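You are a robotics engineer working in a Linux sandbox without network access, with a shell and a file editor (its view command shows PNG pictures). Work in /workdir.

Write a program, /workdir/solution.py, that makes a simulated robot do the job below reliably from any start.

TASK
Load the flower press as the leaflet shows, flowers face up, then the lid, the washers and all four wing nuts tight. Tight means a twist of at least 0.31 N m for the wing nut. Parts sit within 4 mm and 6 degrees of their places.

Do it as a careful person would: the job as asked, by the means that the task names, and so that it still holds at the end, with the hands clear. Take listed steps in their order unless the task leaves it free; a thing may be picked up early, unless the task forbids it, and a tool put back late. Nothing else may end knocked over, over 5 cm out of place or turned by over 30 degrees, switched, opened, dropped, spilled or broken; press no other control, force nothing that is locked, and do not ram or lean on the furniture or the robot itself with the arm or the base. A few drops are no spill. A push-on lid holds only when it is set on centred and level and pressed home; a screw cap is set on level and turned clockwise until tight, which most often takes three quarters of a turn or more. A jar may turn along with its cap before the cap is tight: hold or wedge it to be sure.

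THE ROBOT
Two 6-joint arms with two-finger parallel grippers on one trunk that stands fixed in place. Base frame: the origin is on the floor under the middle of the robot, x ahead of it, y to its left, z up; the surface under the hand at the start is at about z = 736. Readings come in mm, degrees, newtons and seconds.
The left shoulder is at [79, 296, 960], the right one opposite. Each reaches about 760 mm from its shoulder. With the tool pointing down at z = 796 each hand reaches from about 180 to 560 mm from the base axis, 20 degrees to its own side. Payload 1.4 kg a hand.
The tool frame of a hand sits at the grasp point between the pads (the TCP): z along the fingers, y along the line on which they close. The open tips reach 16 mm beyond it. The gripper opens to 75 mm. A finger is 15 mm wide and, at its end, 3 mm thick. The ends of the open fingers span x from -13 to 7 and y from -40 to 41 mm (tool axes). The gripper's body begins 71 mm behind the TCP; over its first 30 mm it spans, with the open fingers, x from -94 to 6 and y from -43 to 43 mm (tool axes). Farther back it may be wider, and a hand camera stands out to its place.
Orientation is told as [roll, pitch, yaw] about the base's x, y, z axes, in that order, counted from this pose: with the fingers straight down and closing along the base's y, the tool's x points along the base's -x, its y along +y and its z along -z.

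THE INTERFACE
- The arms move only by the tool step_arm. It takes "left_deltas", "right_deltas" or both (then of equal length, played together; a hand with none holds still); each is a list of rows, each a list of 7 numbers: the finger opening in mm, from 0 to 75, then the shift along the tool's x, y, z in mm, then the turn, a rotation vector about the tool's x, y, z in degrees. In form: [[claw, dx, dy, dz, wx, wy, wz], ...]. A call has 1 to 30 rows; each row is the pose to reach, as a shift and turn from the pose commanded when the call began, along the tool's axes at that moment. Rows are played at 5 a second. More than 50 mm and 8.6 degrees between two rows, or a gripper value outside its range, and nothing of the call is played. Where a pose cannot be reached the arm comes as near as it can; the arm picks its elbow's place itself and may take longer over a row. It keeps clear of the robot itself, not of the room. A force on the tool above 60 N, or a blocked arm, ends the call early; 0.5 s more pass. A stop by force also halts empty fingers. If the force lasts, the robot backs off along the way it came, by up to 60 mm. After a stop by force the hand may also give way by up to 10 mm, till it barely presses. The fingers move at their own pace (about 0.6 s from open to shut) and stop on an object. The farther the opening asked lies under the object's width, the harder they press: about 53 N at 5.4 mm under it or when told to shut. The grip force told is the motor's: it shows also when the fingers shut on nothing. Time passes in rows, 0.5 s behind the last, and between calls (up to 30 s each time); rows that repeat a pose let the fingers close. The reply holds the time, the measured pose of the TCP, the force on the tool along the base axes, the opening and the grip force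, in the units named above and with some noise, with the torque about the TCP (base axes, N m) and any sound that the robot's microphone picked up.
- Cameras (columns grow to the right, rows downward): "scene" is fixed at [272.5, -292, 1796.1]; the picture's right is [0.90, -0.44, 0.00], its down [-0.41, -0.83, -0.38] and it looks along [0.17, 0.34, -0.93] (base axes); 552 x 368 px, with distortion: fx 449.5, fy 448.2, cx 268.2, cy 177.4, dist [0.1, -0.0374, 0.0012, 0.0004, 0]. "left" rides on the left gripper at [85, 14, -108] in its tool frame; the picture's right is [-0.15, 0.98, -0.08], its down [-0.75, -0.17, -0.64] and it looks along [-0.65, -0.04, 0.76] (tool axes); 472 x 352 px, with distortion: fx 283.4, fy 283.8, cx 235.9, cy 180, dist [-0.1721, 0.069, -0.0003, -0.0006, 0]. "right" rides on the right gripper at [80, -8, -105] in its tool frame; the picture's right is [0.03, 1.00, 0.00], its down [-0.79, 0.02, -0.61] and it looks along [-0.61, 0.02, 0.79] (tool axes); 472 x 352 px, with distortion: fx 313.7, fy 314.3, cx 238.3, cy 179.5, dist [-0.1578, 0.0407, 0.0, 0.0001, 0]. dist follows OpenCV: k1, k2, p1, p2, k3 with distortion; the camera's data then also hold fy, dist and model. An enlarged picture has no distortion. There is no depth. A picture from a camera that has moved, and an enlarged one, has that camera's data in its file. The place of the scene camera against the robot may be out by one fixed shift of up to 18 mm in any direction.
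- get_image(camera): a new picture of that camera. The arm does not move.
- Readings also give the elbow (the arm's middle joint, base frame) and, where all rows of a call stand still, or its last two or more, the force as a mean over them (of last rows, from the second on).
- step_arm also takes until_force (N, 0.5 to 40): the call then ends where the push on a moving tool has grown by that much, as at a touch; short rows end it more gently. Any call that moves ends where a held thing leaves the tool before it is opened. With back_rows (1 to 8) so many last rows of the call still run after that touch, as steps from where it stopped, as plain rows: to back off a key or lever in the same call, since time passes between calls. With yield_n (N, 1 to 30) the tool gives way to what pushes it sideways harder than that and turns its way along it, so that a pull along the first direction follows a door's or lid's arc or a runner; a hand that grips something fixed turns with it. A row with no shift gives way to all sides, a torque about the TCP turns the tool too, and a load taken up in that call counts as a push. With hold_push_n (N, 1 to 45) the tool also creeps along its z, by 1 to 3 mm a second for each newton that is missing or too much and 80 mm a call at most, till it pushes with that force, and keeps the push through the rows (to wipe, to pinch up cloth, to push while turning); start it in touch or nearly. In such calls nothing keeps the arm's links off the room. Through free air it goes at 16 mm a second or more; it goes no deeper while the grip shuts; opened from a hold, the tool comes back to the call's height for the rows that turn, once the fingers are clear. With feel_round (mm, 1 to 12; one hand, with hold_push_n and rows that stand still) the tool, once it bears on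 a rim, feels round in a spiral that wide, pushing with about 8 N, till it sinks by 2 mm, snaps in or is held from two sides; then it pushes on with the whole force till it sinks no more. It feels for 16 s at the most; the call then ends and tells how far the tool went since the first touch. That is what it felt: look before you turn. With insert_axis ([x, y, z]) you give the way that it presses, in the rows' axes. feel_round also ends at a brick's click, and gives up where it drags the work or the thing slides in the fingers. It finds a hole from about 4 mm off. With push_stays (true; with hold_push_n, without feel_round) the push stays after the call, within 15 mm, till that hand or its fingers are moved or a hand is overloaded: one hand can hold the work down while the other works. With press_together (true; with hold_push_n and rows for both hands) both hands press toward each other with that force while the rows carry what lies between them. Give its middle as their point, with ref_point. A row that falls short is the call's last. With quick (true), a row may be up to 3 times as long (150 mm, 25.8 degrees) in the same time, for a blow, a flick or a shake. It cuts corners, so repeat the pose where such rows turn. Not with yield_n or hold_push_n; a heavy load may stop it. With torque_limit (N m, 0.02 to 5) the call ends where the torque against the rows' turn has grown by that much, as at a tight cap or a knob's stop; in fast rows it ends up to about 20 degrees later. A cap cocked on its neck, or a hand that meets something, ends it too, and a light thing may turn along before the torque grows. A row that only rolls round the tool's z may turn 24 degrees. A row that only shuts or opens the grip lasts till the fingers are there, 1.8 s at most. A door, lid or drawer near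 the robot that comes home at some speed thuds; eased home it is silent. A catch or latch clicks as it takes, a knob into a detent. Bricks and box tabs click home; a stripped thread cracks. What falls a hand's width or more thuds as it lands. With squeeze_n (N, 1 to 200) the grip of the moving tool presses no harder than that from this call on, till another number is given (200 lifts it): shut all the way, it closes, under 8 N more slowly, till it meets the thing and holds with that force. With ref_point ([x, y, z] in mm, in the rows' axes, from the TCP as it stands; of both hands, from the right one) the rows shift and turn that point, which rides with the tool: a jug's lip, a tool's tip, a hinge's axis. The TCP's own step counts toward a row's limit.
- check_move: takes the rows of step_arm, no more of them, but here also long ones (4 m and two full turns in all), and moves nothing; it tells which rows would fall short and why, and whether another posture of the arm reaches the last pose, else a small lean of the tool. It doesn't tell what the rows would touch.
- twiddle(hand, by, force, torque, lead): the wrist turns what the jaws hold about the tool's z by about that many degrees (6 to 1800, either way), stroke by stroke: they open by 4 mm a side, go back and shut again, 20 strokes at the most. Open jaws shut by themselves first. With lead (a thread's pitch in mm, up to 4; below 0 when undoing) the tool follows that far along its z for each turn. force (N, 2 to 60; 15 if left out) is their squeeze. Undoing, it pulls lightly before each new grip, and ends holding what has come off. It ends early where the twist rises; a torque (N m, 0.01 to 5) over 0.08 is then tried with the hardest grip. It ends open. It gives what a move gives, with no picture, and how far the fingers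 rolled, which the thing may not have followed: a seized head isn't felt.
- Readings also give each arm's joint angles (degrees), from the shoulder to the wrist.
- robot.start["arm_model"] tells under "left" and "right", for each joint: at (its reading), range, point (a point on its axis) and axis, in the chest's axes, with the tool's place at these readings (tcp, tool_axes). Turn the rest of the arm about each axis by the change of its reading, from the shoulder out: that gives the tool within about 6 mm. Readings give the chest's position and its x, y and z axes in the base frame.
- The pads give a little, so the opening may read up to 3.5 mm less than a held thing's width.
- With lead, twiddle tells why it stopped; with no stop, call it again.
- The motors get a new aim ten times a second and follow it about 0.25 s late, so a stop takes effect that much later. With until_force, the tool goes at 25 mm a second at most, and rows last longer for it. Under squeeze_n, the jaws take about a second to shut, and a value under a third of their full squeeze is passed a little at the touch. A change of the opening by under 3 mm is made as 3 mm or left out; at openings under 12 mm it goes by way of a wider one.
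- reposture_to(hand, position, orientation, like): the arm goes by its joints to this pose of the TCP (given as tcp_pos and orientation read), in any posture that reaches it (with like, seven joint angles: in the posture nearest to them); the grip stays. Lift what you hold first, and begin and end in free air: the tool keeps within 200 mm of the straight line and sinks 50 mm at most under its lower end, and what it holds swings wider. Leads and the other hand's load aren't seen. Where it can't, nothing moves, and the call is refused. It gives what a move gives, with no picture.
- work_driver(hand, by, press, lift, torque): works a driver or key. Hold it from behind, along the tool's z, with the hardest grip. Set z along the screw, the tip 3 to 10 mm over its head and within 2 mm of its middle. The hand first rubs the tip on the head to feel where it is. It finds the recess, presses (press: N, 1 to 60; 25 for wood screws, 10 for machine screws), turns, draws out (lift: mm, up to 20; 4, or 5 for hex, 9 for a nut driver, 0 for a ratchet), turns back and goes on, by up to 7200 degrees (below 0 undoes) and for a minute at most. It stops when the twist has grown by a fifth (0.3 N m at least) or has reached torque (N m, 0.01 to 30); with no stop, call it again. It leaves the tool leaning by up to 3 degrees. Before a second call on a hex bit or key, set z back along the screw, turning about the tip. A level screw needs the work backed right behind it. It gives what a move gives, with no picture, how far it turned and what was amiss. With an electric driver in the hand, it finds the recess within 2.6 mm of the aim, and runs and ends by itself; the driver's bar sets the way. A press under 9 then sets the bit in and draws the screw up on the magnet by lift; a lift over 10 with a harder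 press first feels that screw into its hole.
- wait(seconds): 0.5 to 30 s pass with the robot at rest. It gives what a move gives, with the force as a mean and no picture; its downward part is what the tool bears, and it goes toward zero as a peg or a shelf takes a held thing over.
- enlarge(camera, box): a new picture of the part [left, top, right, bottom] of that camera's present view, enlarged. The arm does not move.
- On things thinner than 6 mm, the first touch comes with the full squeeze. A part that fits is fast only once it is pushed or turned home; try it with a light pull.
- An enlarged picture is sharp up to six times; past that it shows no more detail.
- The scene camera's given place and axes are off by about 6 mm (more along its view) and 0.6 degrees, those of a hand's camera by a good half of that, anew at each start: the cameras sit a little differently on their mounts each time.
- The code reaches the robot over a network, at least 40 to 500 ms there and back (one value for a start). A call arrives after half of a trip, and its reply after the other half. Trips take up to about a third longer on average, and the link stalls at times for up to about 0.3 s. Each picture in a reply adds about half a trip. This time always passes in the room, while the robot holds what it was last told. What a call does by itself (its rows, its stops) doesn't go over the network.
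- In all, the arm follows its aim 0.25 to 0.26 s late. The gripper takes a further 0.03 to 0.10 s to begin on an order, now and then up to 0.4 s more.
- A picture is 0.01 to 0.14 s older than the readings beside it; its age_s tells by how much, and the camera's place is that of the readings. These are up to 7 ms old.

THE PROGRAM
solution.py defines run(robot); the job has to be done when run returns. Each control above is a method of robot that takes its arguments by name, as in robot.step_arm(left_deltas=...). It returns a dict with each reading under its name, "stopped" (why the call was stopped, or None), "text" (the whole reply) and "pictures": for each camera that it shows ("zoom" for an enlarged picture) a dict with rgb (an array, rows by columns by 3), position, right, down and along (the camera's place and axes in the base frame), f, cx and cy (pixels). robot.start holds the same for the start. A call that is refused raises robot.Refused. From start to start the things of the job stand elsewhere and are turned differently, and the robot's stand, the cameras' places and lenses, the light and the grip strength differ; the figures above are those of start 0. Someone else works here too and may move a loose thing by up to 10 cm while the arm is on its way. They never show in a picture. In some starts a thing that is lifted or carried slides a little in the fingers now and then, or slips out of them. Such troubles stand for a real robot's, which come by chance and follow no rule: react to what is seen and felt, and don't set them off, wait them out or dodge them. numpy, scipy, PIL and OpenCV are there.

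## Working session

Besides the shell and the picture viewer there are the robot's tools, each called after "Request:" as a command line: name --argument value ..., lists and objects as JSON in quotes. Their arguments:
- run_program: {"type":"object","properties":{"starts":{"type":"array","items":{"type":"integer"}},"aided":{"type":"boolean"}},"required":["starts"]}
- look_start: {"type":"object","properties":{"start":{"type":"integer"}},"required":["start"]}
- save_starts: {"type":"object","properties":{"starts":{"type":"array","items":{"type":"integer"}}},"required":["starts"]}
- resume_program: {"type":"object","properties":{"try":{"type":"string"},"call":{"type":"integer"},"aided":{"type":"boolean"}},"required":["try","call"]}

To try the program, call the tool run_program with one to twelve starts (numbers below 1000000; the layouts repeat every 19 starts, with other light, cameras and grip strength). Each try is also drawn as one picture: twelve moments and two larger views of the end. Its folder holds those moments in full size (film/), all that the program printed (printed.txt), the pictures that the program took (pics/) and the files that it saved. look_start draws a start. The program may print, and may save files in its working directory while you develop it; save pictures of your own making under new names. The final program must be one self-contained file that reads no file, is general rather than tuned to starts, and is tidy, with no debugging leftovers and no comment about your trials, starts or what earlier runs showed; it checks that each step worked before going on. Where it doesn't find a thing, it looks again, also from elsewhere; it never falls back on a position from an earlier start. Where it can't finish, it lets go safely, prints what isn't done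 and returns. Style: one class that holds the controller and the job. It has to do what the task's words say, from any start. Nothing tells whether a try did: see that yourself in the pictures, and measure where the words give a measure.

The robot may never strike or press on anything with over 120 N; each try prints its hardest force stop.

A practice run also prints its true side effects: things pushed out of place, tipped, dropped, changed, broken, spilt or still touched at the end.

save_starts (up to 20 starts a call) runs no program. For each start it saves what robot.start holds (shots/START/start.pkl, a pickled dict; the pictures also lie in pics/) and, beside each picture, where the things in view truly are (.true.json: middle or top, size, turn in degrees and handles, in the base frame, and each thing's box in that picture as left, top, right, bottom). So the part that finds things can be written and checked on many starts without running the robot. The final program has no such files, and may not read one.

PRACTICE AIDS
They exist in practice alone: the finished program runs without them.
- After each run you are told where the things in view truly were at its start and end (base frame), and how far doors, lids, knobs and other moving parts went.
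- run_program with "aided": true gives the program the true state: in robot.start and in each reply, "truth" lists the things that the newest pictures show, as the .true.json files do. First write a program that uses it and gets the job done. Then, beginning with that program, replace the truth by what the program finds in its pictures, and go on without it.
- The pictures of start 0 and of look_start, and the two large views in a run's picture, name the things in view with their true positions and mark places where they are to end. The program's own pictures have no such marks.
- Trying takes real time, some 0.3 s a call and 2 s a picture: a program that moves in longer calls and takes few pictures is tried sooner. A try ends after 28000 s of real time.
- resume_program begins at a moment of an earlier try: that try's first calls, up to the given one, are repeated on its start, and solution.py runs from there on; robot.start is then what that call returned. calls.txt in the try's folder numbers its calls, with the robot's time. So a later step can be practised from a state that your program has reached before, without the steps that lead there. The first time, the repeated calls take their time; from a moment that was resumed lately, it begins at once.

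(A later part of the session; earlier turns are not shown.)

Request:
run_program --starts '[7,9,10,11,12,13,14,15,16,17,18,0]' --aided true

```text
start 7: the program ran to its end; ended at 1836 s after 1260 calls; force stops 0; side effects: none; picture: runs/029_start7/film.png
truly, at the start (base frame, mm): flower press base middle [550.0, -29.0, 772.0], turned -172.0 degrees; spacer card middle [544.0, 323.0, 750.0], turned 92.0 degrees; daisy blotter middle [627.0, 328.0, 750.0], turned -92.0 degrees; spacer card middle [624.0, 175.0, 750.0], turned 102.0 degrees; pansy blotter middle [388.0, 174.0, 750.0], turned 96.0 degrees; spacer card middle [471.0, 320.0, 750.0], turned 98.0 degrees; fern blotter middle [549.0, 174.0, 750.0], turned -75.0 degrees; spacer card middle [469.0, 178.0, 750.0], turned 105.0 degrees; flower press lid middle [625.0, -170.0, 764.0], turned 116.0 degrees; thick washer middle [533.0, -156.0, 749.0], turned -67.0 degrees; thick washer middle [553.0, -212.0, 749.0], turned -73.0 degrees; thick washer middle [570.0, -269.0, 749.0], turned 97.0 degrees; thick washer middle [586.0, -319.0, 749.0], turned -79.0 degrees; wing nut middle [367.0, -112.0, 743.0], turned -9.0 degrees; wing nut middle [352.0, -293.0, 743.0], turned 158.0 degrees; wing nut middle [462.0, -236.0, 747.0], turned 49.0 degrees
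truly, at the end (base frame, mm): flower press base middle [204.0, 97.0, 772.0], turned -104.0 degrees; spacer card middle [204.0, 98.0, 772.0], turned -104.0 degrees; daisy blotter middle [205.0, 97.0, 760.0], turned -104.0 degrees; spacer card middle [205.0, 97.0, 780.0], turned 76.0 degrees; pansy blotter middle [205.0, 97.0, 768.0], turned -104.0 degrees; spacer card middle [205.0, 97.0, 764.0], turned -104.0 degrees; fern blotter middle [205.0, 97.0, 776.0], turned -104.0 degrees; spacer card middle [205.0, 97.0, 756.0], turned 76.0 degrees; flower press lid middle [203.0, 97.0, 799.0], turned 76.0 degrees; thick washer middle [188.0, 155.0, 793.0], turned 173.0 degrees; thick washer middle [220.0, 39.0, 793.0], turned 153.0 degrees; thick washer middle [245.0, 141.0, 793.0], turned -38.0 degrees; thick washer middle [258.0, -22.0, 741.0], turned 144.0 degrees; wing nut middle [340.0, -214.0, 743.0], turned 0.0 degrees; wing nut middle [378.0, 168.0, 758.0], turned 163.0 degrees; wing nut middle [385.0, 148.0, 757.0], turned 164.0 degrees

start 9: the program ran to its end; ended at 3307 s after 2017 calls; force stops 0; side effects: fp nut1 is still touched; fp lid is still touched; picture: runs/029_start9/film.png
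truly, at the start (base frame, mm): flower press base middle [551.0, 95.0, 779.0], turned -169.0 degrees; spacer card middle [412.0, 228.0, 759.0], turned -87.0 degrees; daisy blotter middle [643.0, 247.0, 759.0], turned 93.0 degrees; spacer card middle [630.0, 392.0, 759.0], turned -95.0 degrees; fern blotter middle [490.0, 235.0, 759.0], turned -87.0 degrees; spacer card middle [482.0, 381.0, 759.0], turned -99.0 degrees; pansy blotter middle [556.0, 384.0, 759.0], turned -84.0 degrees; spacer card middle [568.0, 246.0, 759.0], turned 99.0 degrees; flower press lid middle [589.0, -135.0, 775.0], turned 157.0 degrees; thick washer middle [527.0, -176.0, 759.0], turned -79.0 degrees; thick washer middle [537.0, -224.0, 759.0], turned 99.0 degrees; thick washer middle [549.0, -276.0, 759.0], turned 78.0 degrees; wing nut middle [351.0, -30.0, 752.0], turned -4.0 degrees; wing nut middle [413.0, -287.0, 752.0], turned -100.0 degrees; wing nut middle [326.0, -179.0, 752.0], turned 27.0 degrees; wing nut middle [476.0, -288.0, 756.0], turned 51.0 degrees
truly, at the end (base frame, mm): flower press base middle [360.0, 1.0, 779.0], turned -77.0 degrees; spacer card middle [361.0, 1.0, 765.0], turned 103.0 degrees; daisy blotter middle [361.0, 1.0, 768.0], turned 103.0 degrees; spacer card middle [360.0, 1.0, 787.0], turned 102.0 degrees; fern blotter middle [361.0, 1.0, 776.0], turned 103.0 degrees; spacer card middle [360.0, 2.0, 772.0], turned 103.0 degrees; pansy blotter middle [360.0, 2.0, 783.0], turned 103.0 degrees; spacer card middle [361.0, 2.0, 780.0], turned 103.0 degrees; flower press lid middle [360.0, 2.0, 805.0], turned -77.0 degrees; thick washer middle [322.0, 43.0, 798.0], turned -5.0 degrees; thick washer middle [399.0, -40.0, 800.0], turned 172.0 degrees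; thick washer middle [345.0, -53.0, 799.0], turned 6.0 degrees; thick washer middle [375.0, 55.0, 799.0], turned 170.0 degrees; wing nut middle [398.0, -40.0, 810.0], turned 140.0 degrees; wing nut middle [375.0, 56.0, 809.0], turned -84.0 degrees; wing nut middle [322.0, 43.0, 808.0], turned 109.0 degrees

start 10: the program ran to its end; ended at 3586 s after 1947 calls; force stops 0; side effects: fp lid is still touched; picture: runs/029_start10/film.png
truly, at the start (base frame, mm): flower press base middle [528.0, 14.0, 778.0], turned 104.0 degrees; spacer card middle [615.0, 334.0, 757.0], turned -89.0 degrees; daisy blotter middle [675.0, 176.0, 757.0], turned 75.0 degrees; spacer card middle [446.0, 204.0, 757.0], turned -107.0 degrees; pansy blotter middle [599.0, 193.0, 757.0], turned 81.0 degrees; spacer card middle [540.0, 346.0, 757.0], turned -98.0 degrees; fern blotter middle [694.0, 329.0, 757.0], turned 104.0 degrees; spacer card middle [523.0, 197.0, 757.0], turned 88.0 degrees; flower press lid middle [606.0, -173.0, 774.0], turned -52.0 degrees; thick washer middle [552.0, -204.0, 757.0], turned -80.0 degrees; thick washer middle [562.0, -260.0, 757.0], turned -80.0 degrees; wing nut middle [457.0, -170.0, 754.0], turned 93.0 degrees; wing nut middle [482.0, -242.0, 751.0], turned -167.0 degrees; wing nut middle [413.0, -314.0, 748.0], turned 78.0 degrees; wing nut middle [494.0, -320.0, 754.0], turned -58.0 degrees; wing nut tray middle [569.0, -230.0, 749.0], turned -80.0 degrees
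truly, at the end (base frame, mm): flower press base middle [373.0, -15.0, 778.0], turned 104.0 degrees; spacer card middle [374.0, -16.0, 786.0], turned -78.0 degrees; spacer card middle [373.0, -14.0, 763.0], turned -77.0 degrees; spacer card middle [373.0, -14.0, 778.0], turned 103.0 degrees; fern blotter middle [374.0, -15.0, 782.0], turned 102.0 degrees; flower press lid middle [374.0, -15.0, 805.0], turned -76.0 degrees; thick washer middle [413.0, -57.0, 799.0], turned 174.0 degrees; thick washer middle [389.0, 41.0, 798.0], turned 160.0 degrees; thick washer middle [358.0, -70.0, 798.0], turned -107.0 degrees; wing nut middle [334.0, 28.0, 808.0], turned -118.0 degrees; wing nut middle [358.0, -71.0, 809.0], turned 145.0 degrees; wing nut middle [389.0, 42.0, 808.0], turned 27.0 degrees; wing nut middle [413.0, -58.0, 809.0], turned -35.0 degrees; wing nut tray middle [570.0, -230.0, 749.0], turned -80.0 degrees; blotter tray middle [566.0, 273.0, 748.0], turned -96.0 degrees

start 11: the program ran to its end; ended at 3604 s after 2126 calls; force stops 0; side effects: none; picture: runs/029_start11/film.png
truly, at the start (base frame, mm): flower press base middle [498.0, 190.0, 780.0], turned -157.0 degrees; spacer card middle [351.0, 377.0, 762.0], turned -85.0 degrees; daisy blotter middle [427.0, 522.0, 762.0], turned 91.0 degrees; spacer card middle [584.0, 383.0, 762.0], turned 83.0 degrees; pansy blotter middle [579.0, 520.0, 762.0], turned -94.0 degrees; spacer card middle [433.0, 377.0, 762.0], turned 100.0 degrees; fern blotter middle [505.0, 526.0, 762.0], turned 94.0 degrees; spacer card middle [511.0, 381.0, 762.0], turned 91.0 degrees; flower press lid middle [571.0, -53.0, 777.0], turned 62.0 degrees; thick washer middle [527.0, 3.0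, 761.0], turned 86.0 degrees; thick washer middle [522.0, -50.0, 761.0], turned 82.0 degrees; thick washer middle [522.0, -110.0, 761.0], turned 74.0 degrees; thick washer middle [519.0, -161.0, 761.0], turned 80.0 degrees; wing nut middle [435.0, -10.0, 758.0], turned -112.0 degrees; wing nut middle [469.0, -234.0, 754.0], turned 81.0 degrees; wing nut middle [328.0, -192.0, 754.0], turned 24.0 degrees
truly, at the end (base frame, mm): flower press base middle [336.0, -29.0, 780.0], turned 86.0 degrees; spacer card middle [336.0, -30.0, 766.0], turned 86.0 degrees; daisy blotter middle [335.0, -28.0, 770.0], turned 86.0 degrees; spacer card middle [335.0, -29.0, 788.0], turned 85.0 degrees; pansy blotter middle [334.0, -29.0, 777.0], turned 86.0 degrees; spacer card middle [336.0, -30.0, 773.0], turned 86.0 degrees; fern blotter middle [335.0, -30.0, 784.0], turned 86.0 degrees; spacer card middle [335.0, -29.0, 781.0], turned 86.0 degrees; flower press lid middle [335.0, -29.0, 806.0], turned -95.0 degrees; thick washer middle [359.0, -80.0, 800.0], turned -178.0 degrees; thick washer middle [305.0, -75.0, 800.0], turned -32.0 degrees; thick washer middle [367.0, 17.0, 800.0], turned 20.0 degrees; thick washer middle [312.0, 21.0, 799.0], turned 177.0 degrees; wing nut middle [312.0, 21.0, 809.0], turned 97.0 degrees; wing nut middle [366.0, 17.0, 810.0], turned -43.0 degrees; wing nut middle [359.0, -79.0, 810.0], turned -163.0 degrees

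start 12: the program ran to its end; ended at 1848 s after 1344 calls; force stops 0; side effects: none; picture: runs/029_start12/film.png
truly, at the start (base frame, mm): flower press base middle [525.0, 169.0, 776.0], turned 153.0 degrees; spacer card middle [441.0, 357.0, 755.0], turned 101.0 degrees; daisy blotter middle [649.0, 492.0, 755.0], turned 90.0 degrees; spacer card middle [658.0, 352.0, 755.0], turned -75.0 degrees; pansy blotter middle [513.0, 353.0, 755.0], turned 94.0 degrees; spacer card middle [508.0, 497.0, 755.0], turned -83.0 degrees; fern blotter middle [579.0, 355.0, 755.0], turned 93.0 degrees; spacer card middle [583.0, 495.0, 755.0], turned -91.0 degrees; flower press lid middle [586.0, -76.0, 770.0], turned -117.0 degrees; thick washer middle [525.0, -1.0, 753.0], turned 89.0 degrees; thick washer middle [523.0, -57.0, 753.0], turned 100.0 degrees; thick washer middle [529.0, -179.0, 753.0], turned -83.0 degrees; wing nut middle [367.0, 35.0, 747.0], turned 135.0 degrees; wing nut middle [394.0, -138.0, 747.0], turned 43.0 degrees; wing nut middle [290.0, -215.0, 747.0], turned 103.0 degrees; wing nut middle [438.0, -191.0, 751.0], turned -21.0 degrees
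truly, at the end (base frame, mm): flower press base middle [310.0, 15.0, 776.0], turned -80.0 degrees; spacer card middle [311.0, 15.0, 760.0], turned -81.0 degrees; daisy blotter middle [309.0, 14.0, 764.0], turned 100.0 degrees; spacer card middle [310.0, 15.0, 784.0], turned -80.0 degrees; pansy blotter middle [309.0, 14.0, 772.0], turned 99.0 degrees; spacer card middle [310.0, 15.0, 768.0], turned -81.0 degrees; fern blotter middle [310.0, 13.0, 780.0], turned 100.0 degrees; spacer card middle [311.0, 15.0, 776.0], turned -80.0 degrees; flower press lid middle [311.0, 14.0, 803.0], turned -80.0 degrees; thick washer middle [273.0, 62.0, 797.0], turned 23.0 degrees; thick washer middle [347.0, -33.0, 797.0], turned -176.0 degrees; thick washer middle [291.0, -42.0, 797.0], turned -167.0 degrees; thick washer middle [330.0, 71.0, 797.0], turned -165.0 degrees; wing nut middle [330.0, 71.0, 814.0], turned 173.0 degrees; wing nut middle [290.0, -42.0, 814.0], turned -142.0 degrees; wing nut middle [348.0, -32.0, 814.0], turned 175.0 degrees

start 13: the program ran to its end; ended at 2337 s after 1481 calls; force stops 0; side effects: none; picture: runs/029_start13/film.png
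truly, at the start (base frame, mm): flower press base middle [511.0, 89.0, 772.0], turned 7.0 degrees; spacer card middle [414.0, 277.0, 755.0], turned -93.0 degrees; daisy blotter middle [513.0, 404.0, 755.0], turned -104.0 degrees; spacer card middle [640.0, 246.0, 755.0], turned -83.0 degrees; pansy blotter middle [590.0, 399.0, 755.0], turned -106.0 degrees; spacer card middle [565.0, 254.0, 755.0], turned 84.0 degrees; fern blotter middle [485.0, 266.0, 755.0], turned -87.0 degrees; spacer card middle [665.0, 385.0, 755.0], turned 80.0 degrees; flower press lid middle [550.0, -118.0, 768.0], turned -109.0 degrees; thick washer middle [496.0, -78.0, 753.0], turned -88.0 degrees; thick washer middle [492.0, -134.0, 754.0], turned -93.0 degrees; thick washer middle [489.0, -191.0, 753.0], turned -85.0 degrees; wing nut middle [327.0, -93.0, 744.0], turned -2.0 degrees; wing nut middle [280.0, -137.0, 744.0], turned 35.0 degrees; wing nut middle [302.0, -249.0, 744.0], turned 44.0 degrees; wing nut middle [415.0, -268.0, 750.0], turned -94.0 degrees
truly, at the end (base frame, mm): flower press base middle [324.0, 38.0, 772.0], turned 54.0 degrees; spacer card middle [324.0, 39.0, 759.0], turned -126.0 degrees; daisy blotter middle [325.0, 39.0, 762.0], turned 54.0 degrees; spacer card middle [323.0, 40.0, 773.0], turned -126.0 degrees; pansy blotter middle [324.0, 38.0, 769.0], turned 54.0 degrees; spacer card middle [324.0, 39.0, 766.0], turned 54.0 degrees; fern blotter middle [324.0, 38.0, 777.0], turned 54.0 degrees; spacer card middle [326.0, 41.0, 782.0], turned -126.0 degrees; flower press lid middle [323.0, 39.0, 800.0], turned -126.0 degrees; thick washer middle [272.0, 15.0, 805.0], turned 142.0 degrees; thick washer middle [373.0, 62.0, 795.0], turned 126.0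 degrees; thick washer middle [317.0, -16.0, 792.0], turned 150.0 degrees; thick washer middle [330.0, 93.0, 795.0], turned 140.0 degrees; wing nut middle [306.0, -144.0, 747.0], turned -136.0 degrees; wing nut middle [342.0, -387.0, 747.0], turned 179.0 degrees; wing nut middle [302.0, -249.0, 744.0], turned 44.0 degrees

start 14: the program ran to its end; ended at 3082 s after 2193 calls; force stops 0; side effects: none; picture: runs/029_start14/film.png
truly, at the start (base frame, mm): flower press base middle [491.0, -81.0, 776.0], turned 169.0 degrees; spacer card middle [395.0, 129.0, 755.0], turned -87.0 degrees; daisy blotter middle [475.0, 138.0, 755.0], turned -79.0 degrees; spacer card middle [637.0, 151.0, 755.0], turned 101.0 degrees; fern blotter middle [560.0, 148.0, 755.0], turned 101.0 degrees; spacer card middle [464.0, 286.0, 755.0], turned -93.0 degrees; pansy blotter middle [545.0, 297.0, 755.0], turned -82.0 degrees; spacer card middle [629.0, 302.0, 755.0], turned 95.0 degrees; flower press lid middle [636.0, -293.0, 771.0], turned 15.0 degrees; thick washer middle [578.0, -224.0, 754.0], turned 101.0 degrees; thick washer middle [605.0, -387.0, 754.0], turned -87.0 degrees; wing nut middle [433.0, -235.0, 745.0], turned 56.0 degrees; wing nut middle [385.0, -386.0, 746.0], turned -87.0 degrees; wing nut middle [458.0, -290.0, 745.0], turned -124.0 degrees; wing nut middle [563.0, -378.0, 752.0], turned -62.0 degrees; iron middle [267.0, 690.0, 959.0], turned -84.0 degrees
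truly, at the end (base frame, mm): flower press base middle [354.0, -38.0, 776.0], turned -137.0 degrees; spacer card middle [354.0, -39.0, 761.0], turned 43.0 degrees; daisy blotter middle [353.0, -37.0, 765.0], turned -137.0 degrees; fern blotter middle [354.0, -38.0, 772.0], turned -137.0 degrees; spacer card middle [354.0, -39.0, 768.0], turned 43.0 degrees; pansy blotter middle [354.0, -39.0, 780.0], turned -137.0 degrees; spacer card middle [354.0, -38.0, 776.0], turned -137.0 degrees; flower press lid middle [353.0, -38.0, 802.0], turned 43.0 degrees; thick washer middle [336.0, -94.0, 796.0], turned 52.0 degrees; thick washer middle [573.0, -280.0, 745.0], turned -65.0 degrees; thick washer middle [617.0, -332.0, 745.0], turned 126.0 degrees; wing nut middle [433.0, -235.0, 745.0], turned 56.0 degrees; wing nut middle [385.0, -386.0, 746.0], turned -87.0 degrees; wing nut middle [458.0, -290.0, 745.0], turned -124.0 degrees; wing nut middle [573.0, -381.0, 752.0], turned -58.0 degrees; wing nut tray middle [607.0, -301.0, 746.0], turned -76.0 degrees

start 15: the program ran to its end; ended at 963 s after 692 calls; force stops 0; side effects: none; picture: runs/029_start15/film.png
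truly, at the start (base frame, mm): flower press base middle [547.0, 93.0, 770.0], turned -109.0 degrees; spacer card middle [511.0, 290.0, 750.0], turned 81.0 degrees; daisy blotter middle [518.0, 435.0, 750.0], turned -101.0 degrees; spacer card middle [665.0, 282.0, 750.0], turned 98.0 degrees; fern blotter middle [440.0, 295.0, 750.0], turned 80.0 degrees; spacer card middle [666.0, 424.0, 750.0], turned 78.0 degrees; pansy blotter middle [584.0, 289.0, 750.0], turned 93.0 degrees; spacer card middle [590.0, 429.0, 750.0], turned 86.0 degrees; flower press lid middle [646.0, -157.0, 764.0], turned -80.0 degrees; thick washer middle [564.0, -62.0, 749.0], turned 85.0 degrees; thick washer middle [556.0, -115.0, 749.0], turned 83.0 degrees; thick washer middle [545.0, -178.0, 749.0], turned -97.0 degrees; thick washer middle [536.0, -231.0, 749.0], turned -105.0 degrees; wing nut middle [363.0, -35.0, 743.0], turned 131.0 degrees; wing nut middle [387.0, -292.0, 743.0], turned -121.0 degrees; wing nut middle [475.0, -145.0, 747.0], turned 52.0 degrees
truly, at the end (base frame, mm): flower press base middle [342.0, -20.0, 770.0], turned -126.0 degrees; spacer card middle [343.0, -18.0, 755.0], turned -126.0 degrees; daisy blotter middle [343.0, -19.0, 759.0], turned 54.0 degrees; spacer card middle [557.0, 268.0, 750.0], turned 100.0 degrees; fern blotter middle [342.0, -20.0, 767.0], turned 54.0 degrees; spacer card middle [343.0, -20.0, 771.0], turned -126.0 degrees; pansy blotter middle [476.0, 272.0, 750.0], turned 96.0 degrees; spacer card middle [343.0, -19.0, 763.0], turned -126.0 degrees; flower press lid middle [646.0, -157.0, 764.0], turned -80.0 degrees; thick washer middle [564.0, -62.0, 749.0], turned 85.0 degrees; thick washer middle [556.0, -115.0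, 749.0], turned 83.0 degrees; thick washer middle [545.0, -178.0, 749.0], turned -97.0 degrees; thick washer middle [536.0, -231.0, 749.0], turned -105.0 degrees; wing nut middle [335.0, -386.0, 743.0], turned -105.0 degrees; wing nut middle [387.0, -292.0, 743.0], turned -121.0 degrees; wing nut middle [475.0, -145.0, 747.0], turned 52.0 degrees

start 16: the program ran to its end; ended at 2082 s after 1438 calls; force stops 0; side effects: fp lid is still touched; fp washer2 is still touched; picture: runs/029_start16/film.png
truly, at the start (base frame, mm): flower press base middle [545.0, 149.0, 784.0], turned 101.0 degrees; spacer card middle [570.0, 506.0, 765.0], turned 118.0 degrees; daisy blotter middle [472.0, 316.0, 765.0], turned -71.0 degrees; spacer card middle [621.0, 365.0, 765.0], turned -68.0 degrees; fern blotter middle [429.0, 458.0, 765.0], turned -75.0 degrees; spacer card middle [502.0, 483.0, 765.0], turned 112.0 degrees; pansy blotter middle [397.0, 294.0, 765.0], turned -79.0 degrees; spacer card middle [543.0, 341.0, 765.0], turned -78.0 degrees; flower press lid middle [622.0, -92.0, 779.0], turned -179.0 degrees; thick washer middle [525.0, -22.0, 764.0], turned -91.0 degrees; thick washer middle [525.0, -78.0, 764.0], turned -82.0 degrees; thick washer middle [526.0, -135.0, 764.0], turned -91.0 degrees; thick washer middle [526.0, -193.0, 764.0], turned -93.0 degrees; wing nut middle [375.0, -44.0, 758.0], turned -142.0 degrees; wing nut middle [388.0, -130.0, 758.0], turned 94.0 degrees; wing nut middle [444.0, -94.0, 762.0], turned 91.0 degrees
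truly, at the end (base frame, mm): flower press base middle [343.0, 37.0, 784.0], turned 58.0 degrees; spacer card middle [344.0, 37.0, 785.0], turned -122.0 degrees; daisy blotter middle [344.0, 37.0, 773.0], turned -122.0 degrees; spacer card middle [342.0, 37.0, 792.0], turned 58.0 degrees; fern blotter middle [343.0, 37.0, 781.0], turned -122.0 degrees; spacer card middle [344.0, 37.0, 770.0], turned -122.0 degrees; pansy blotter middle [343.0, 37.0, 788.0], turned -122.0 degrees; spacer card middle [343.0, 38.0, 777.0], turned -122.0 degrees; flower press lid middle [342.0, 37.0, 810.0], turned -122.0 degrees; thick washer middle [345.0, 94.0, 804.0], turned -56.0 degrees; thick washer middle [528.0, -78.0, 764.0], turned -83.0 degrees; thick washer middle [328.0, -15.0, 811.0], turned -42.0 degrees; thick washer middle [526.0, -193.0, 764.0], turned -93.0 degrees; wing nut middle [336.0, -229.0, 758.0], turned 177.0 degrees; wing nut middle [388.0, -130.0, 758.0], turned 94.0 degrees; wing nut middle [444.0, -94.0, 762.0], turned 91.0 degrees

start 17: the program ran to its end; ended at 1099 s after 611 calls; force stops 0; side effects: none; picture: runs/029_start17/film.png
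truly, at the start (base frame, mm): flower press base middle [513.0, 104.0, 783.0], turned -160.0 degrees; spacer card middle [609.0, 407.0, 764.0], turned -103.0 degrees; daisy blotter middle [446.0, 304.0, 764.0], turned -101.0 degrees; spacer card middle [655.0, 258.0, 764.0], turned 82.0 degrees; fern blotter middle [536.0, 424.0, 764.0], turned -108.0 degrees; spacer card middle [508.0, 290.0, 764.0], turned -95.0 degrees; pansy blotter middle [582.0, 281.0, 764.0], turned 69.0 degrees; spacer card middle [674.0, 392.0, 764.0], turned -106.0 degrees; flower press lid middle [560.0, -124.0, 780.0], turned 34.0 degrees; thick washer middle [533.0, -49.0, 764.0], turned 60.0 degrees; thick washer middle [515.0, -99.0, 764.0], turned -96.0 degrees; thick washer middle [481.0, -199.0, 764.0], turned -102.0 degrees; wing nut middle [357.0, -41.0, 754.0], turned -90.0 degrees; wing nut middle [320.0, -260.0, 754.0], turned -91.0 degrees; wing nut middle [356.0, -91.0, 754.0], turned 123.0 degrees; wing nut middle [406.0, -159.0, 761.0], turned -134.0 degrees
truly, at the end (base frame, mm): flower press base middle [341.0, 1.0, 783.0], turned -124.0 degrees; spacer card middle [341.0, 2.0, 776.0], turned 56.0 degrees; daisy blotter middle [342.0, 1.0, 772.0], turned 56.0 degrees; spacer card middle [528.0, 230.0, 764.0], turned 84.0 degrees; fern blotter middle [405.0, 393.0, 764.0], turned -107.0 degrees; spacer card middle [342.0, 1.0, 769.0], turned 56.0 degrees; pansy blotter middle [454.0, 251.0, 764.0], turned 70.0 degrees; spacer card middle [543.0, 364.0, 764.0], turned -105.0 degrees; flower press lid middle [560.0, -124.0, 780.0], turned 34.0 degrees; thick washer middle [533.0, -49.0, 764.0], turned 60.0 degrees; thick washer middle [515.0, -99.0, 764.0], turned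 -96.0 degrees; wing nut middle [350.0, -385.0, 757.0], turned 179.0 degrees; wing nut middle [320.0, -260.0, 754.0], turned -91.0 degrees; wing nut middle [306.0, -137.0, 757.0], turned 0.0 degrees; wing nut middle [406.0, -159.0, 761.0], turned -134.0 degrees; blotter tray middle [431.0, 317.0, 755.0], turned -100.0 degrees

start 18: the program ran to its end; ended at 1652 s after 1192 calls; force stops 0; side effects: none; picture: runs/029_start18/film.png
truly, at the start (base frame, mm): flower press base middle [517.0, 114.0, 782.0], turned -98.0 degrees; spacer card middle [425.0, 285.0, 763.0], turned 96.0 degrees; daisy blotter middle [476.0, 429.0, 763.0], turned 98.0 degrees; spacer card middle [630.0, 313.0, 763.0], turned 101.0 degrees; fern blotter middle [566.0, 303.0, 763.0], turned -80.0 degrees; spacer card middle [487.0, 293.0, 763.0], turned -81.0 degrees; pansy blotter middle [542.0, 435.0, 763.0], turned -82.0 degrees; spacer card middle [611.0, 446.0, 763.0], turned 102.0 degrees; flower press lid middle [563.0, -76.0, 777.0], turned 59.0 degrees; thick washer middle [514.0, -27.0, 761.0], turned -95.0 degrees; thick washer middle [512.0, -146.0, 761.0], turned -77.0 degrees; thick washer middle [513.0, -198.0, 761.0], turned -81.0 degrees; wing nut middle [354.0, -18.0, 755.0], turned -144.0 degrees; wing nut middle [437.0, -102.0, 759.0], turned 109.0 degrees; wing nut middle [422.0, -253.0, 755.0], turned 177.0 degrees; wing nut middle [430.0, -188.0, 759.0], turned 117.0 degrees
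truly, at the end (base frame, mm): flower press base middle [367.0, 114.0, 782.0], turned -81.0 degrees; spacer card middle [368.0, 114.0, 768.0], turned -81.0 degrees; daisy blotter middle [368.0, 114.0, 771.0], turned -81.0 degrees; spacer card middle [368.0, 114.0, 790.0], turned 98.0 degrees; fern blotter middle [368.0, 115.0, 779.0], turned -82.0 degrees; spacer card middle [368.0, 115.0, 775.0], turned -81.0 degrees; pansy blotter middle [367.0, 114.0, 786.0], turned -82.0 degrees; spacer card middle [367.0, 115.0, 782.0], turned -82.0 degrees; flower press lid middle [367.0, 115.0, 808.0], turned 100.0 degrees; thick washer middle [403.0, 70.0, 802.0], turned -28.0 degrees; thick washer middle [387.0, 168.0, 802.0], turned -29.0 degrees; thick washer middle [333.0, 159.0, 802.0], turned -158.0 degrees; thick washer middle [348.0, 61.0, 802.0], turned -174.0 degrees; wing nut middle [332.0, 159.0, 818.0], turned 158.0 degrees; wing nut middle [387.0, 168.0, 818.0], turned -157.0 degrees; wing nut middle [348.0, 61.0, 818.0], turned 173.0 degrees

start 0: the program ran to its end; ended at 2855 s after 2026 calls; force stops 0; side effects: none; picture: runs/029_start0/film.png
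truly, at the start (base frame, mm): flower press base middle [547.0, 99.0, 772.0], turned 51.0 degrees; spacer card middle [609.0, 291.0, 751.0], turned -102.0 degrees; daisy blotter middle [679.0, 271.0, 751.0], turned 69.0 degrees; spacer card middle [457.0, 327.0, 751.0], turned 71.0 degrees; pansy blotter middle [636.0, 433.0, 751.0], turned -86.0 degrees; spacer card middle [560.0, 447.0, 751.0], turned 87.0 degrees; fern blotter middle [717.0, 417.0, 751.0], turned 83.0 degrees; spacer card middle [535.0, 310.0, 751.0], turned -102.0 degrees; flower press lid middle [602.0, -122.0, 767.0], turned -94.0 degrees; thick washer middle [534.0, -56.0, 752.0], turned -92.0 degrees; thick washer middle [532.0, -107.0, 752.0], turned 79.0 degrees; thick washer middle [529.0, -166.0, 752.0], turned -96.0 degrees; thick washer middle [525.0, -224.0, 752.0], turned -68.0 degrees; wing nut middle [404.0, -6.0, 742.0], turned 14.0 degrees; wing nut middle [448.0, -288.0, 742.0], turned 86.0 degrees; wing nut middle [386.0, -202.0, 741.0], turned -60.0 degrees
truly, at the end (base frame, mm): flower press base middle [325.0, 2.0, 772.0], turned 83.0 degrees; spacer card middle [325.0, 1.0, 781.0], turned 81.0 degrees; daisy blotter middle [326.0, 1.0, 761.0], turned -98.0 degrees; spacer card middle [326.0, 2.0, 757.0], turned -98.0 degrees; pansy blotter middle [325.0, 1.0, 769.0], turned -99.0 degrees; spacer card middle [326.0, 1.0, 773.0], turned -98.0 degrees; spacer card middle [325.0, 1.0, 765.0], turned 82.0 degrees; flower press lid middle [325.0, 1.0, 799.0], turned -97.0 degrees; thick washer middle [291.0, -46.0, 793.0], turned 23.0 degrees; thick washer middle [360.0, 49.0, 793.0], turned -13.0 degrees; thick washer middle [348.0, -54.0, 793.0], turned -164.0 degrees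; wing nut middle [347.0, -53.0, 804.0], turned 67.0 degrees; wing nut middle [360.0, 49.0, 803.0], turned 117.0 degrees; wing nut middle [290.0, -46.0, 803.0], turned -156.0 degrees; wing nut middle [303.0, 57.0, 803.0], turned -135.0 degrees; blotter tray middle [579.0, 364.0, 742.0], turned -104.0 degrees
```

```bash
cd /workdir; for k in 0 7 9 10 11 12 13 14 15 16 17 18; do echo "== $k"; grep "CK" runs/029_start$k/log.txt | tail -3; grep -E "Error|SUCCESS" runs/029_start$k/log.txt | tail -2 | cut -c1-200; done
```

```text
== 0
CK tighten 1933 t=2718 real=4866
CK tighten 2023 t=2845 real=5244
CK STEP fasten 2024 t=2846 real=5245
SUCCESS
== 7
CK washer 867 t=1086 real=1664
CK washer 908 t=1135 real=1742
CK fail 1260 t=1836 real=2844
    if time.time()-T0>Dev.budget or (Dev.budget<1e9 and time.time()-max(T0,Dev.marked)>Dev.between) or (Dev.budget<1e9 and os.path.exists('/workdir/STOP')): Dev.budget=1e9; raise KeyError('dev budget'
KeyError: 'dev budget'
== 9
CK run_down 1879 t=3083 real=4847
CK tighten 1961 t=3209 real=5297
CK fail 2017 t=3307 real=5623
    if time.time()-T0>Dev.budget or (Dev.budget<1e9 and time.time()-max(T0,Dev.marked)>Dev.between) or (Dev.budget<1e9 and os.path.exists('/workdir/STOP')): Dev.budget=1e9; raise KeyError('dev budget'
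KeyError: 'dev budget'
== 10
CK run_down 1808 t=3320 real=4721
CK tighten 1901 t=3492 real=5334
CK fail 1947 t=3586 real=5611
    if time.time()-T0>Dev.budget or (Dev.budget<1e9 and time.time()-max(T0,Dev.marked)>Dev.between) or (Dev.budget<1e9 and os.path.exists('/workdir/STOP')): Dev.budget=1e9; raise KeyError('dev budget'
KeyError: 'dev budget'
== 11
CK run_down 1901 t=3174 real=4487
CK run_down 2055 t=3482 real=5031
CK fail 2126 t=3604 real=5607
    if time.time()-T0>Dev.budget or (Dev.budget<1e9 and time.time()-max(T0,Dev.marked)>Dev.between) or (Dev.budget<1e9 and os.path.exists('/workdir/STOP')): Dev.budget=1e9; raise KeyError('dev budget'
KeyError: 'dev budget'
== 12
CK nut 1089 t=1486 real=2154
CK nut 1228 t=1660 real=2388
CK fail 1344 t=1848 real=2696
    raise RuntimeError("the press could not be slid within reach")
RuntimeError: the press could not be slid within reach
== 13
CK washer 987 t=1452 real=2137
CK washer 1044 t=1529 real=2278
CK fail 1481 t=2336 real=2980
    raise RuntimeError(f"no {face or kind} could be {'picked up' if choice else 'found'}")
RuntimeError: no washer could be found
== 14
CK washer 1708 t=2295 real=3326
CK washer 1803 t=2431 real=3510
CK fail 2193 t=3082 real=4054
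    raise RuntimeError(f"no {face or kind} could be {'picked up' if choice else 'found'}")
RuntimeError: no washer could be found
== 15
CK fern 493 t=694 real=1087
CK spacer 554 t=762 real=1222
CK fail 692 t=963 real=1442
    raise RuntimeError(f"no {face or kind} could be {'picked up' if choice else 'found'}")
RuntimeError: no pansy could be found
== 16
CK lid 861 t=1311 real=1982
CK washer 965 t=1477 real=2158
CK fail 1438 t=2082 real=3263
    if time.time()-T0>Dev.budget or (Dev.budget<1e9 and time.time()-max(T0,Dev.marked)>Dev.between) or (Dev.budget<1e9 and os.path.exists('/workdir/STOP')): Dev.budget=1e9; raise KeyError('dev budget'
KeyError: 'dev budget'
== 17
CK daisy 436 t=761 real=1092
CK spacer 490 t=835 real=1234
CK fail 611 t=1098 real=1516
    raise RuntimeError(f"no {face or kind} could be {'picked up' if choice else 'found'}")
RuntimeError: no fern could be picked up
== 18
CK nut 1105 t=1491 real=2253
CK nut 1150 t=1571 real=2334
CK fail 1192 t=1652 real=2515
    raise RuntimeError("the press has got out of the hands' reach")
RuntimeError: the press has got out of the hands' reach
```

```bash
cd /workdir && awk '/CK run_down/{c++} c>=4' runs/029_start0/log.txt | cut -c1-170 | head -120; grep CK runs/029_start0/log.txt | tail -16
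```

```text
CK run_down 1683 t=2342 real=3681
grasp base [365.76   0.07 776.65] ('left', [(0, 0, 67), 150, 0, 0, 0], 45, '2.8')
   spot base 0.37 0.79 [365.72   1.01 776.54] 71 0
   settled [ 0.36  0.26  0.1   0.3  -0.51 -0.07] [ 50.26  41.4   85.13  53.22  89.22 -86.31]
   settled [ 0.02  0.27 -0.06  0.15 -0.31  0.05] [ 50.27  41.38  85.11  53.21  89.62 -86.1 ]
  seized 24.4 [ 0.41 -0.08  0.74 -0.13  0.32  0.11]
   spot base 0.46 0.90 [344.94  -6.81 776.43] 98 0
   nut 0.89 [52.88 28.52 60.36] 116.5 press [344.75  -7.05 736.79] 98.6 1706
  hub 12.6 35 1710
   turned -10 [-1.65  0.3  -0.89 -0.16 -0.23 -0.94] 12.6 [-0.2   0.5   1.3   0.07  0.08  0.02] [302.25 -87.62]
      T [([345.0, -9.0, 800.0], -82.0), ([367.0, 46.0, 804.0], -125.0)] 0.0
   turned -55 [-1.9  -0.4  -0.4  -0.24  0.04 -0.73] 12.6 [-0.5  -1.4   0.8   0.04 -0.05  0.05] [302.25 -87.62]
      T [([346.0, -8.0, 800.0], -83.0), ([368.0, 47.0, 804.0], -126.0)] 0.0
   turned -100 [-2.23 -0.36 -0.51 -0.27  0.13 -1.14] 12.6 [ 0.6  -0.3  -0.5  -0.08 -0.21  0.06] [302.25 -87.62]
      T [([346.0, -8.0, 800.0], -83.0), ([369.0, 47.0, 804.0], -126.0)] 0.0
   turned -145 [-2.66 -1.62 -0.44 -0.32  0.09 -1.08] 12.6 [ 0.3  -0.4   0.   -0.18 -0.16  0.04] [302.25 -87.62]
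      T [([347.0, -8.0, 800.0], -83.0), ([370.0, 47.0, 804.0], -126.0)] 0.0
   turned -164 [-1.63 -0.98 -0.1  -0.29  0.11 -0.98] 12.6 [-0.6   0.8   0.1  -0.15 -0.18  0.12] [302.25 -87.62]
      T [([346.0, -8.0, 800.0], -83.0), ([370.0, 47.0, 804.0], -126.0)] 0.0
   nut 0.87 [52.74 28.46 59.8 ] 101.2 press [346.22  -6.52 736.55] 96.7 1725
  hub 12.9 18 1729
   turned -22 [-0.74 -0.76 -0.38 -0.22 -0.01 -0.99] 12.9 [-2.9   1.9  -0.1   0.21  0.02  0.05] [302.25 -87.62]
      T [([346.0, -8.0, 800.0], -83.0), ([370.0, 46.0, 804.0], -126.0)] -0.0
   turned -67 [-1.45 -0.54  0.1  -0.39  0.04 -0.89] 12.9 [ 0.8  -0.6  -0.2  -0.02 -0.11  0.08] [302.25 -87.62]
      T [([347.0, -7.0, 800.0], -84.0), ([371.0, 47.0, 804.0], -127.0)] -0.0
   turned -110 [-1.93 -1.01  0.12 -0.31  0.05 -1.35] 12.9 [ 0.4  -0.1  -1.8  -0.1  -0.19  0.07] [302.09 -87.66]
      T [([348.0, -7.0, 800.0], -84.0), ([372.0, 47.0, 804.0], -127.0)] -0.0
   turned -154 [-2.62 -0.96  0.17 -0.17  0.2  -1.74] 12.9 [-0.9  -0.2  -1.3  -0.22 -0.12  0.17] [302.04 -87.67]
      T [([349.0, -7.0, 800.0], -85.0), ([374.0, 47.0, 805.0], -128.0)] -0.0
   turned -164 [-3.69 -1.79  0.42 -0.33  0.32 -2.3 ] 12.9 [ 2.5  -1.1  -0.6  -0.36 -0.1   0.2 ] [302.   -87.58]
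      T [([349.0, -6.0, 800.0], -86.0), ([376.0, 47.0, 805.0], -129.0)] -0.0
   nut 0.88 [53.05 28.26 59.27] 104.5 press [349.42  -5.03 736.4 ] 93.8 1744
  hub 12.9 18 1747
   turned -15 [-1.44  0.62 -0.48 -0.4  -0.05 -2.06] 12.9 [ 0.3  -0.8   0.3   0.32 -0.03  0.17] [301.77 -87.62]
      T [([350.0, -6.0, 800.0], -87.0), ([377.0, 47.0, 804.0], -130.0)] -0.0
   turned -51 [-2.3   0.18  0.   -0.12  0.3  -2.1 ] 12.9 [-0.7   0.1  -0.4   0.14 -0.19  0.21] [301.17 -87.65]
      T [([350.0, -7.0, 800.0], -88.0), ([378.0, 46.0, 804.0], -131.0)] -0.0
   turned -84 [-2.87  0.26 -0.03  0.08  0.16 -1.83] 12.9 [ 1.4  -1.    1.1   0.03 -0.12  0.24] [301.22 -87.52]
      T [([351.0, -7.0, 800.0], -88.0), ([380.0, 45.0, 804.0], -131.0)] -0.09
   turned -114 [-4.34 -0.1  -0.07  0.25  0.28 -1.87] 12.9 [ 0.9  -0.1  -0.2  -0.05  0.08  0.27] [301.19 -87.47]
      T [([353.0, -8.0, 800.0], -90.0), ([382.0, 44.0, 805.0], -133.0)] -0.09
   turned -142 [-6.35  0.06  0.34  0.49  0.57 -2.66] 12.9 [ 3.1  -0.7   0.6  -0.06  0.16  0.42] [301.01 -87.41]
      T [([354.0, -9.0, 800.0], -91.0), ([385.0, 42.0, 805.0], -134.0)] -0.09
   turned -158 [-4.54  0.6   0.25  0.31  0.43 -2.93] 12.0 [ 4.9  -2.   -0.4   0.3   0.2   0.77] [298.7  -87.72]
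      T [([353.0, -10.0, 800.0], -93.0), ([385.0, 41.0, 805.0], -135.0)] -0.3
   nut 0.87 [53.45 28.18 59.27] 135.8 press [352.67  -8.82 736.92] 87.8 1767
   nut 0.90 [53.07 28.34 59.17] 135.0 press [352.85  -8.52 736.73] 87.6 1771
CK tighten 1772 t=2474 real=4143
grasp base [352.85  -8.52 776.79] ('right', [(0, 0, 67), 45, 0, 0, 0], 45, '2.8')
   spot base 0.35 0.77 [353.29  -7.83 776.78] 88 0
   settled [-0.22 -0.13 -0.29  0.12 -0.35 -0.07] [ 49.92  40.59  86.5   54.1   87.29 -85.21]
   settled [-0.13 -0.07 -0.28  0.12 -0.35 -0.1 ] [ 49.92  40.59  86.5   54.1   87.29 -85.21]
  seized 24.4 [-0.23 -0.23  0.22 -0.12  0.35  0.14]
   spot base 0.50 0.87 [338.48  -0.16 776.29] 100 0
   nut 0.90 [ 52.09 -29.91  60.19] 135.6 press [339.27  -1.25 736.74] 100.5 1796
  hub 12.9 56 1799
   turned 11 [-1.2  -0.23 -0.62 -0.09 -0.06 -1.13] 12.9 [-1.6   1.   -0.2   0.16  0.09  0.08] [298.43 -82.65]
      T [([340.0, -2.0, 800.0], -80.0), ([360.0, 54.0, 804.0], -167.0)] -0.0
   turned -32 [-2.49 -0.14 -0.41 -0.21  0.21 -0.8 ] 12.9 [-1.6   1.1  -0.5   0.08  0.03  0.07] [298.43 -82.65]
      T [([341.0, -2.0, 800.0], -80.0), ([361.0, 54.0, 804.0], 149.0)] -0.0
   turned -76 [-3.55  0.25  0.22 -0.19  0.19 -0.77] 12.9 [ 2.4  -1.7   0.1  -0.03 -0.22  0.04] [298.43 -82.65]
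      T [([342.0, -1.0, 800.0], -81.0), ([363.0, 54.0, 804.0], 105.0)] -0.0
   turned -121 [-3.63  0.23  0.34 -0.07  0.29 -1.02] 12.9 [ 1.5  -1.5   0.1  -0.14 -0.15  0.04] [298.43 -82.65]
      T [([342.0, -1.0, 800.0], -81.0), ([364.0, 54.0, 804.0], 61.0)] -0.0
   turned -155 [-2.9   0.43  0.31 -0.09  0.28 -1.21] 12.9 [ 1.3 -1.2  0.4 -0.2 -0.1  0.1] [298.43 -82.65]
      T [([342.0, -1.0, 800.0], -82.0), ([364.0, 54.0, 804.0], 27.0)] -0.0
   nut 0.87 [ 52.02 -29.87  59.79] 107.5 press [342.42   0.26 736.81] 98.7 1814
  hub 12.9 26 1819
   turned -15 [-2.22 -0.2   0.24 -0.54  0.17 -1.17] 12.9 [-0.2   0.7   0.4   0.11 -0.14  0.09] [298.43 -82.65]
      T [([343.0, 0.0, 800.0], -83.0), ([367.0, 55.0, 804.0], -13.0)] -0.0
   turned -58 [-4.62 -0.59  0.75 -0.28  0.68 -1.51] 12.9 [ 0.2   0.6  -0.3   0.11 -0.08  0.1 ] [298.4 -82.6]
      T [([344.0, 1.0, 800.0], -85.0), ([370.0, 55.0, 804.0], -55.0)] -0.0
   turned -99 [-7.31 -0.79  0.61  0.2   1.09 -1.66] 12.9 [ 1.4  -1.    0.    0.02 -0.04  0.18] [298.01 -82.34]
      T [([346.0, 2.0, 800.0], -87.0), ([373.0, 54.0, 804.0], -96.0)] -0.0
   turned -135 [-8.87 -0.53  0.33  0.45  1.18 -2.02] 12.9 [ 2.4  -0.4   1.2  -0.09 -0.01  0.19] [297.49 -82.4 ]
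      T [([347.0, 1.0, 800.0], -88.0), ([375.0, 54.0, 804.0], -131.0)] -0.0
   turned -155 [-9.75  2.43 -0.47  0.58  1.69 -2.  ] 12.9 [ 2.4  -0.8  -0.1  -0.11 -0.02  0.25] [296.51 -82.72]
      T [([347.0, 0.0, 801.0], -90.0), ([376.0, 52.0, 805.0], -151.0)] -0.0
   spot base 0.24 0.89 [348.66   1.38 776.28] 91 0
   nut 0.91 [ 52.24 -29.93  59.33] 117.7 press [348.66   1.38 736.23] 90.8 1835
   nut 0.91 [ 52.11 -30.08  59.23] 116.6 press [348.55   1.48 736.34] 90.9 1839
  hub 12.9 27 1842
   turned -2 [-1.82  0.42 -0.49 -0.18 -0.04 -1.68] 12.9 [ 0.8  -1.9  -0.5   0.35  0.03  0.31] [296.47 -73.61]
      T [([350.0, 0.0, 800.0], -90.0), ([380.0, 52.0, 803.0], -179.0)] -0.13
   turned -27 [-2.36  0.83 -0.59 -0.09  0.17 -1.95] 12.9 [ 0.8  -1.6   0.    0.18  0.02  0.35] [296.43 -73.58]
      T [([351.0, 0.0, 800.0], -91.0), ([381.0, 52.0, 803.0], 157.0)] -0.13
   turned -49 [-1.69  0.83  0.3   0.12  0.07 -1.5 ] 12.9 [ 4.1  -2.2   0.    0.08 -0.2   0.37] [296.72 -73.48]
      T [([351.0, 0.0, 799.0], -91.0), ([381.0, 52.0, 803.0], 135.0)] -0.22999999999999998
   turned -69 [-2.52  1.02  0.23  0.19  0.12 -2.13] 12.9 [ 3.   -1.6   0.4  -0.02 -0.08  0.46] [296.71 -73.46]
      T [([351.0, 0.0, 799.0], -91.0), ([382.0, 51.0, 803.0], 121.0)] -0.22999999999999998
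   turned -81 [-2.33  0.48 -0.01  0.26 -0.01 -2.48] 12.3 [ 6.3  -1.7   2.1  -0.13  0.3   0.66] [296.66 -73.48]
      T [([351.0, 0.0, 800.0], -92.0), ([382.0, 51.0, 803.0], 121.0)] -0.34
   nut 0.90 [ 51.93 -29.87  58.87] -147.1 press [351.25   0.84 735.9 ] 88.3 1860
   nut 0.90 [ 51.87 -29.94  58.93] -148.2 press [350.86   0.48 736.1 ] 88.1 1863
CK tighten 1864 t=2607 real=4603
grasp base [350.86   0.48 776.16] ('right', [(0, 0, 67), 45, 0, 0, 0], 45, '2.8')
   spot base 0.36 0.78 [350.91   2.75 776.78] 88 0
   settled [-0.39 -0.53 -0.49  0.07 -0.03  0.08] [ 51.18  41.62  84.58  54.67  87.5  -84.9 ]
   settled [ 0.28  0.54 -0.65  0.25 -0.4  -0.11] [ 51.1   41.63  84.52  55.2   87.18 -84.89]
  seized 24.4 [-0.36  0.34  0.67 -0.12  0.42  0.17]
   spot base 0.46 0.85 [336.41   5.15 776.36] 100 0
   nut 0.91 [-51.73 -27.88  59.95] -154.8 press [338.23   5.59 735.97] 99.8 1892
  hub 13.2 125 1896
   turned 80 [ 1.15 -0.28  0.42  0.33 -0.3  -0.87] 13.2 [-2.8  -1.9  -0.3  -0.04  0.11  0.02] [380.78  88.15]
      T [([337.0, 4.0, 799.0], -80.0), ([374.0, -42.0, 804.0], -99.0)] 0.0
   turned 35 [ 1.18 -0.54  0.15 -0.07 -0.36 -0.67] 13.2 [ 0.6  -0.8   0.4   0.05  0.07  0.08] [380.78  88.15]
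      T [([337.0, 4.0, 800.0], -80.0), ([374.0, -42.0, 804.0], -145.0)] 0.0
   turned -8 [-0.32 -2.33  1.   -0.31 -0.3  -0.78] 13.2 [ 2.7   0.7   0.6   0.25 -0.01  0.06] [380.78  88.15]
      T [([339.0, 4.0, 799.0], -79.0), ([376.0, -41.0, 804.0], 172.0)] 0.0
   turned -53 [-0.59 -2.15  1.07 -0.5  -0.07 -0.86] 13.2 [ 1.    0.2  -0.9   0.18 -0.12  0.07] [380.78  88.15]
      T [([339.0, 3.0, 800.0], -79.0), ([376.0, -42.0, 804.0], 128.0)] 0.0
   turned -78 [-1.89 -1.78  1.06 -0.47  0.05 -0.74] 13.2 [ 2.5   0.9  -0.6   0.08 -0.15  0.06] [380.78  88.15]
      T [([339.0, 3.0, 800.0], -79.0), ([376.0, -42.0, 804.0], 102.0)] 0.0
   nut 0.93 [-51.77 -28.02  59.46] -178.8 press [338.64   5.88 735.92] 101.4 1912
  hub 13.2 103 1917
   turned 58 [15.28 -1.76  0.29  0.49 -3.1  -3.66] 13.2 [-5.7  -1.1  -0.4   0.05 -0.1   0.44] [390.93  86.14]
      T [([335.0, 14.0, 801.0], -95.0), ([359.0, -40.0, 804.0], 69.0)] -0.0
   turned 43 [11.08 -1.11  0.06  0.48 -2.18 -2.95] 12.6 [-8.1  -2.9  -1.2   0.11 -0.15  0.74] [392.75  85.38]
      T [([340.0, 13.0, 803.0], -95.0), ([364.0, -40.0, 804.0], 69.0)] -0.32
   spot base 0.25 0.90 [332.99  17.5  776.11] 86 0
CK washer 896 t=1128 real=1754
CK washer 931 t=1172 real=1818
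CK STEP close_press 932 t=1173 real=1819
CK nut 980 t=1221 real=1902
CK nut 1054 t=1327 real=2028
CK nut 1137 t=1440 real=2152
CK nut 1232 t=1565 real=2288
CK run_down 1334 t=1746 real=2615
CK run_down 1437 t=1918 real=2933
CK run_down 1569 t=2145 real=3338
CK run_down 1683 t=2342 real=3681
CK tighten 1772 t=2474 real=4143
CK tighten 1864 t=2607 real=4603
CK tighten 1933 t=2718 real=4866
CK tighten 2023 t=2845 real=5244
CK STEP fasten 2024 t=2846 real=5245
```

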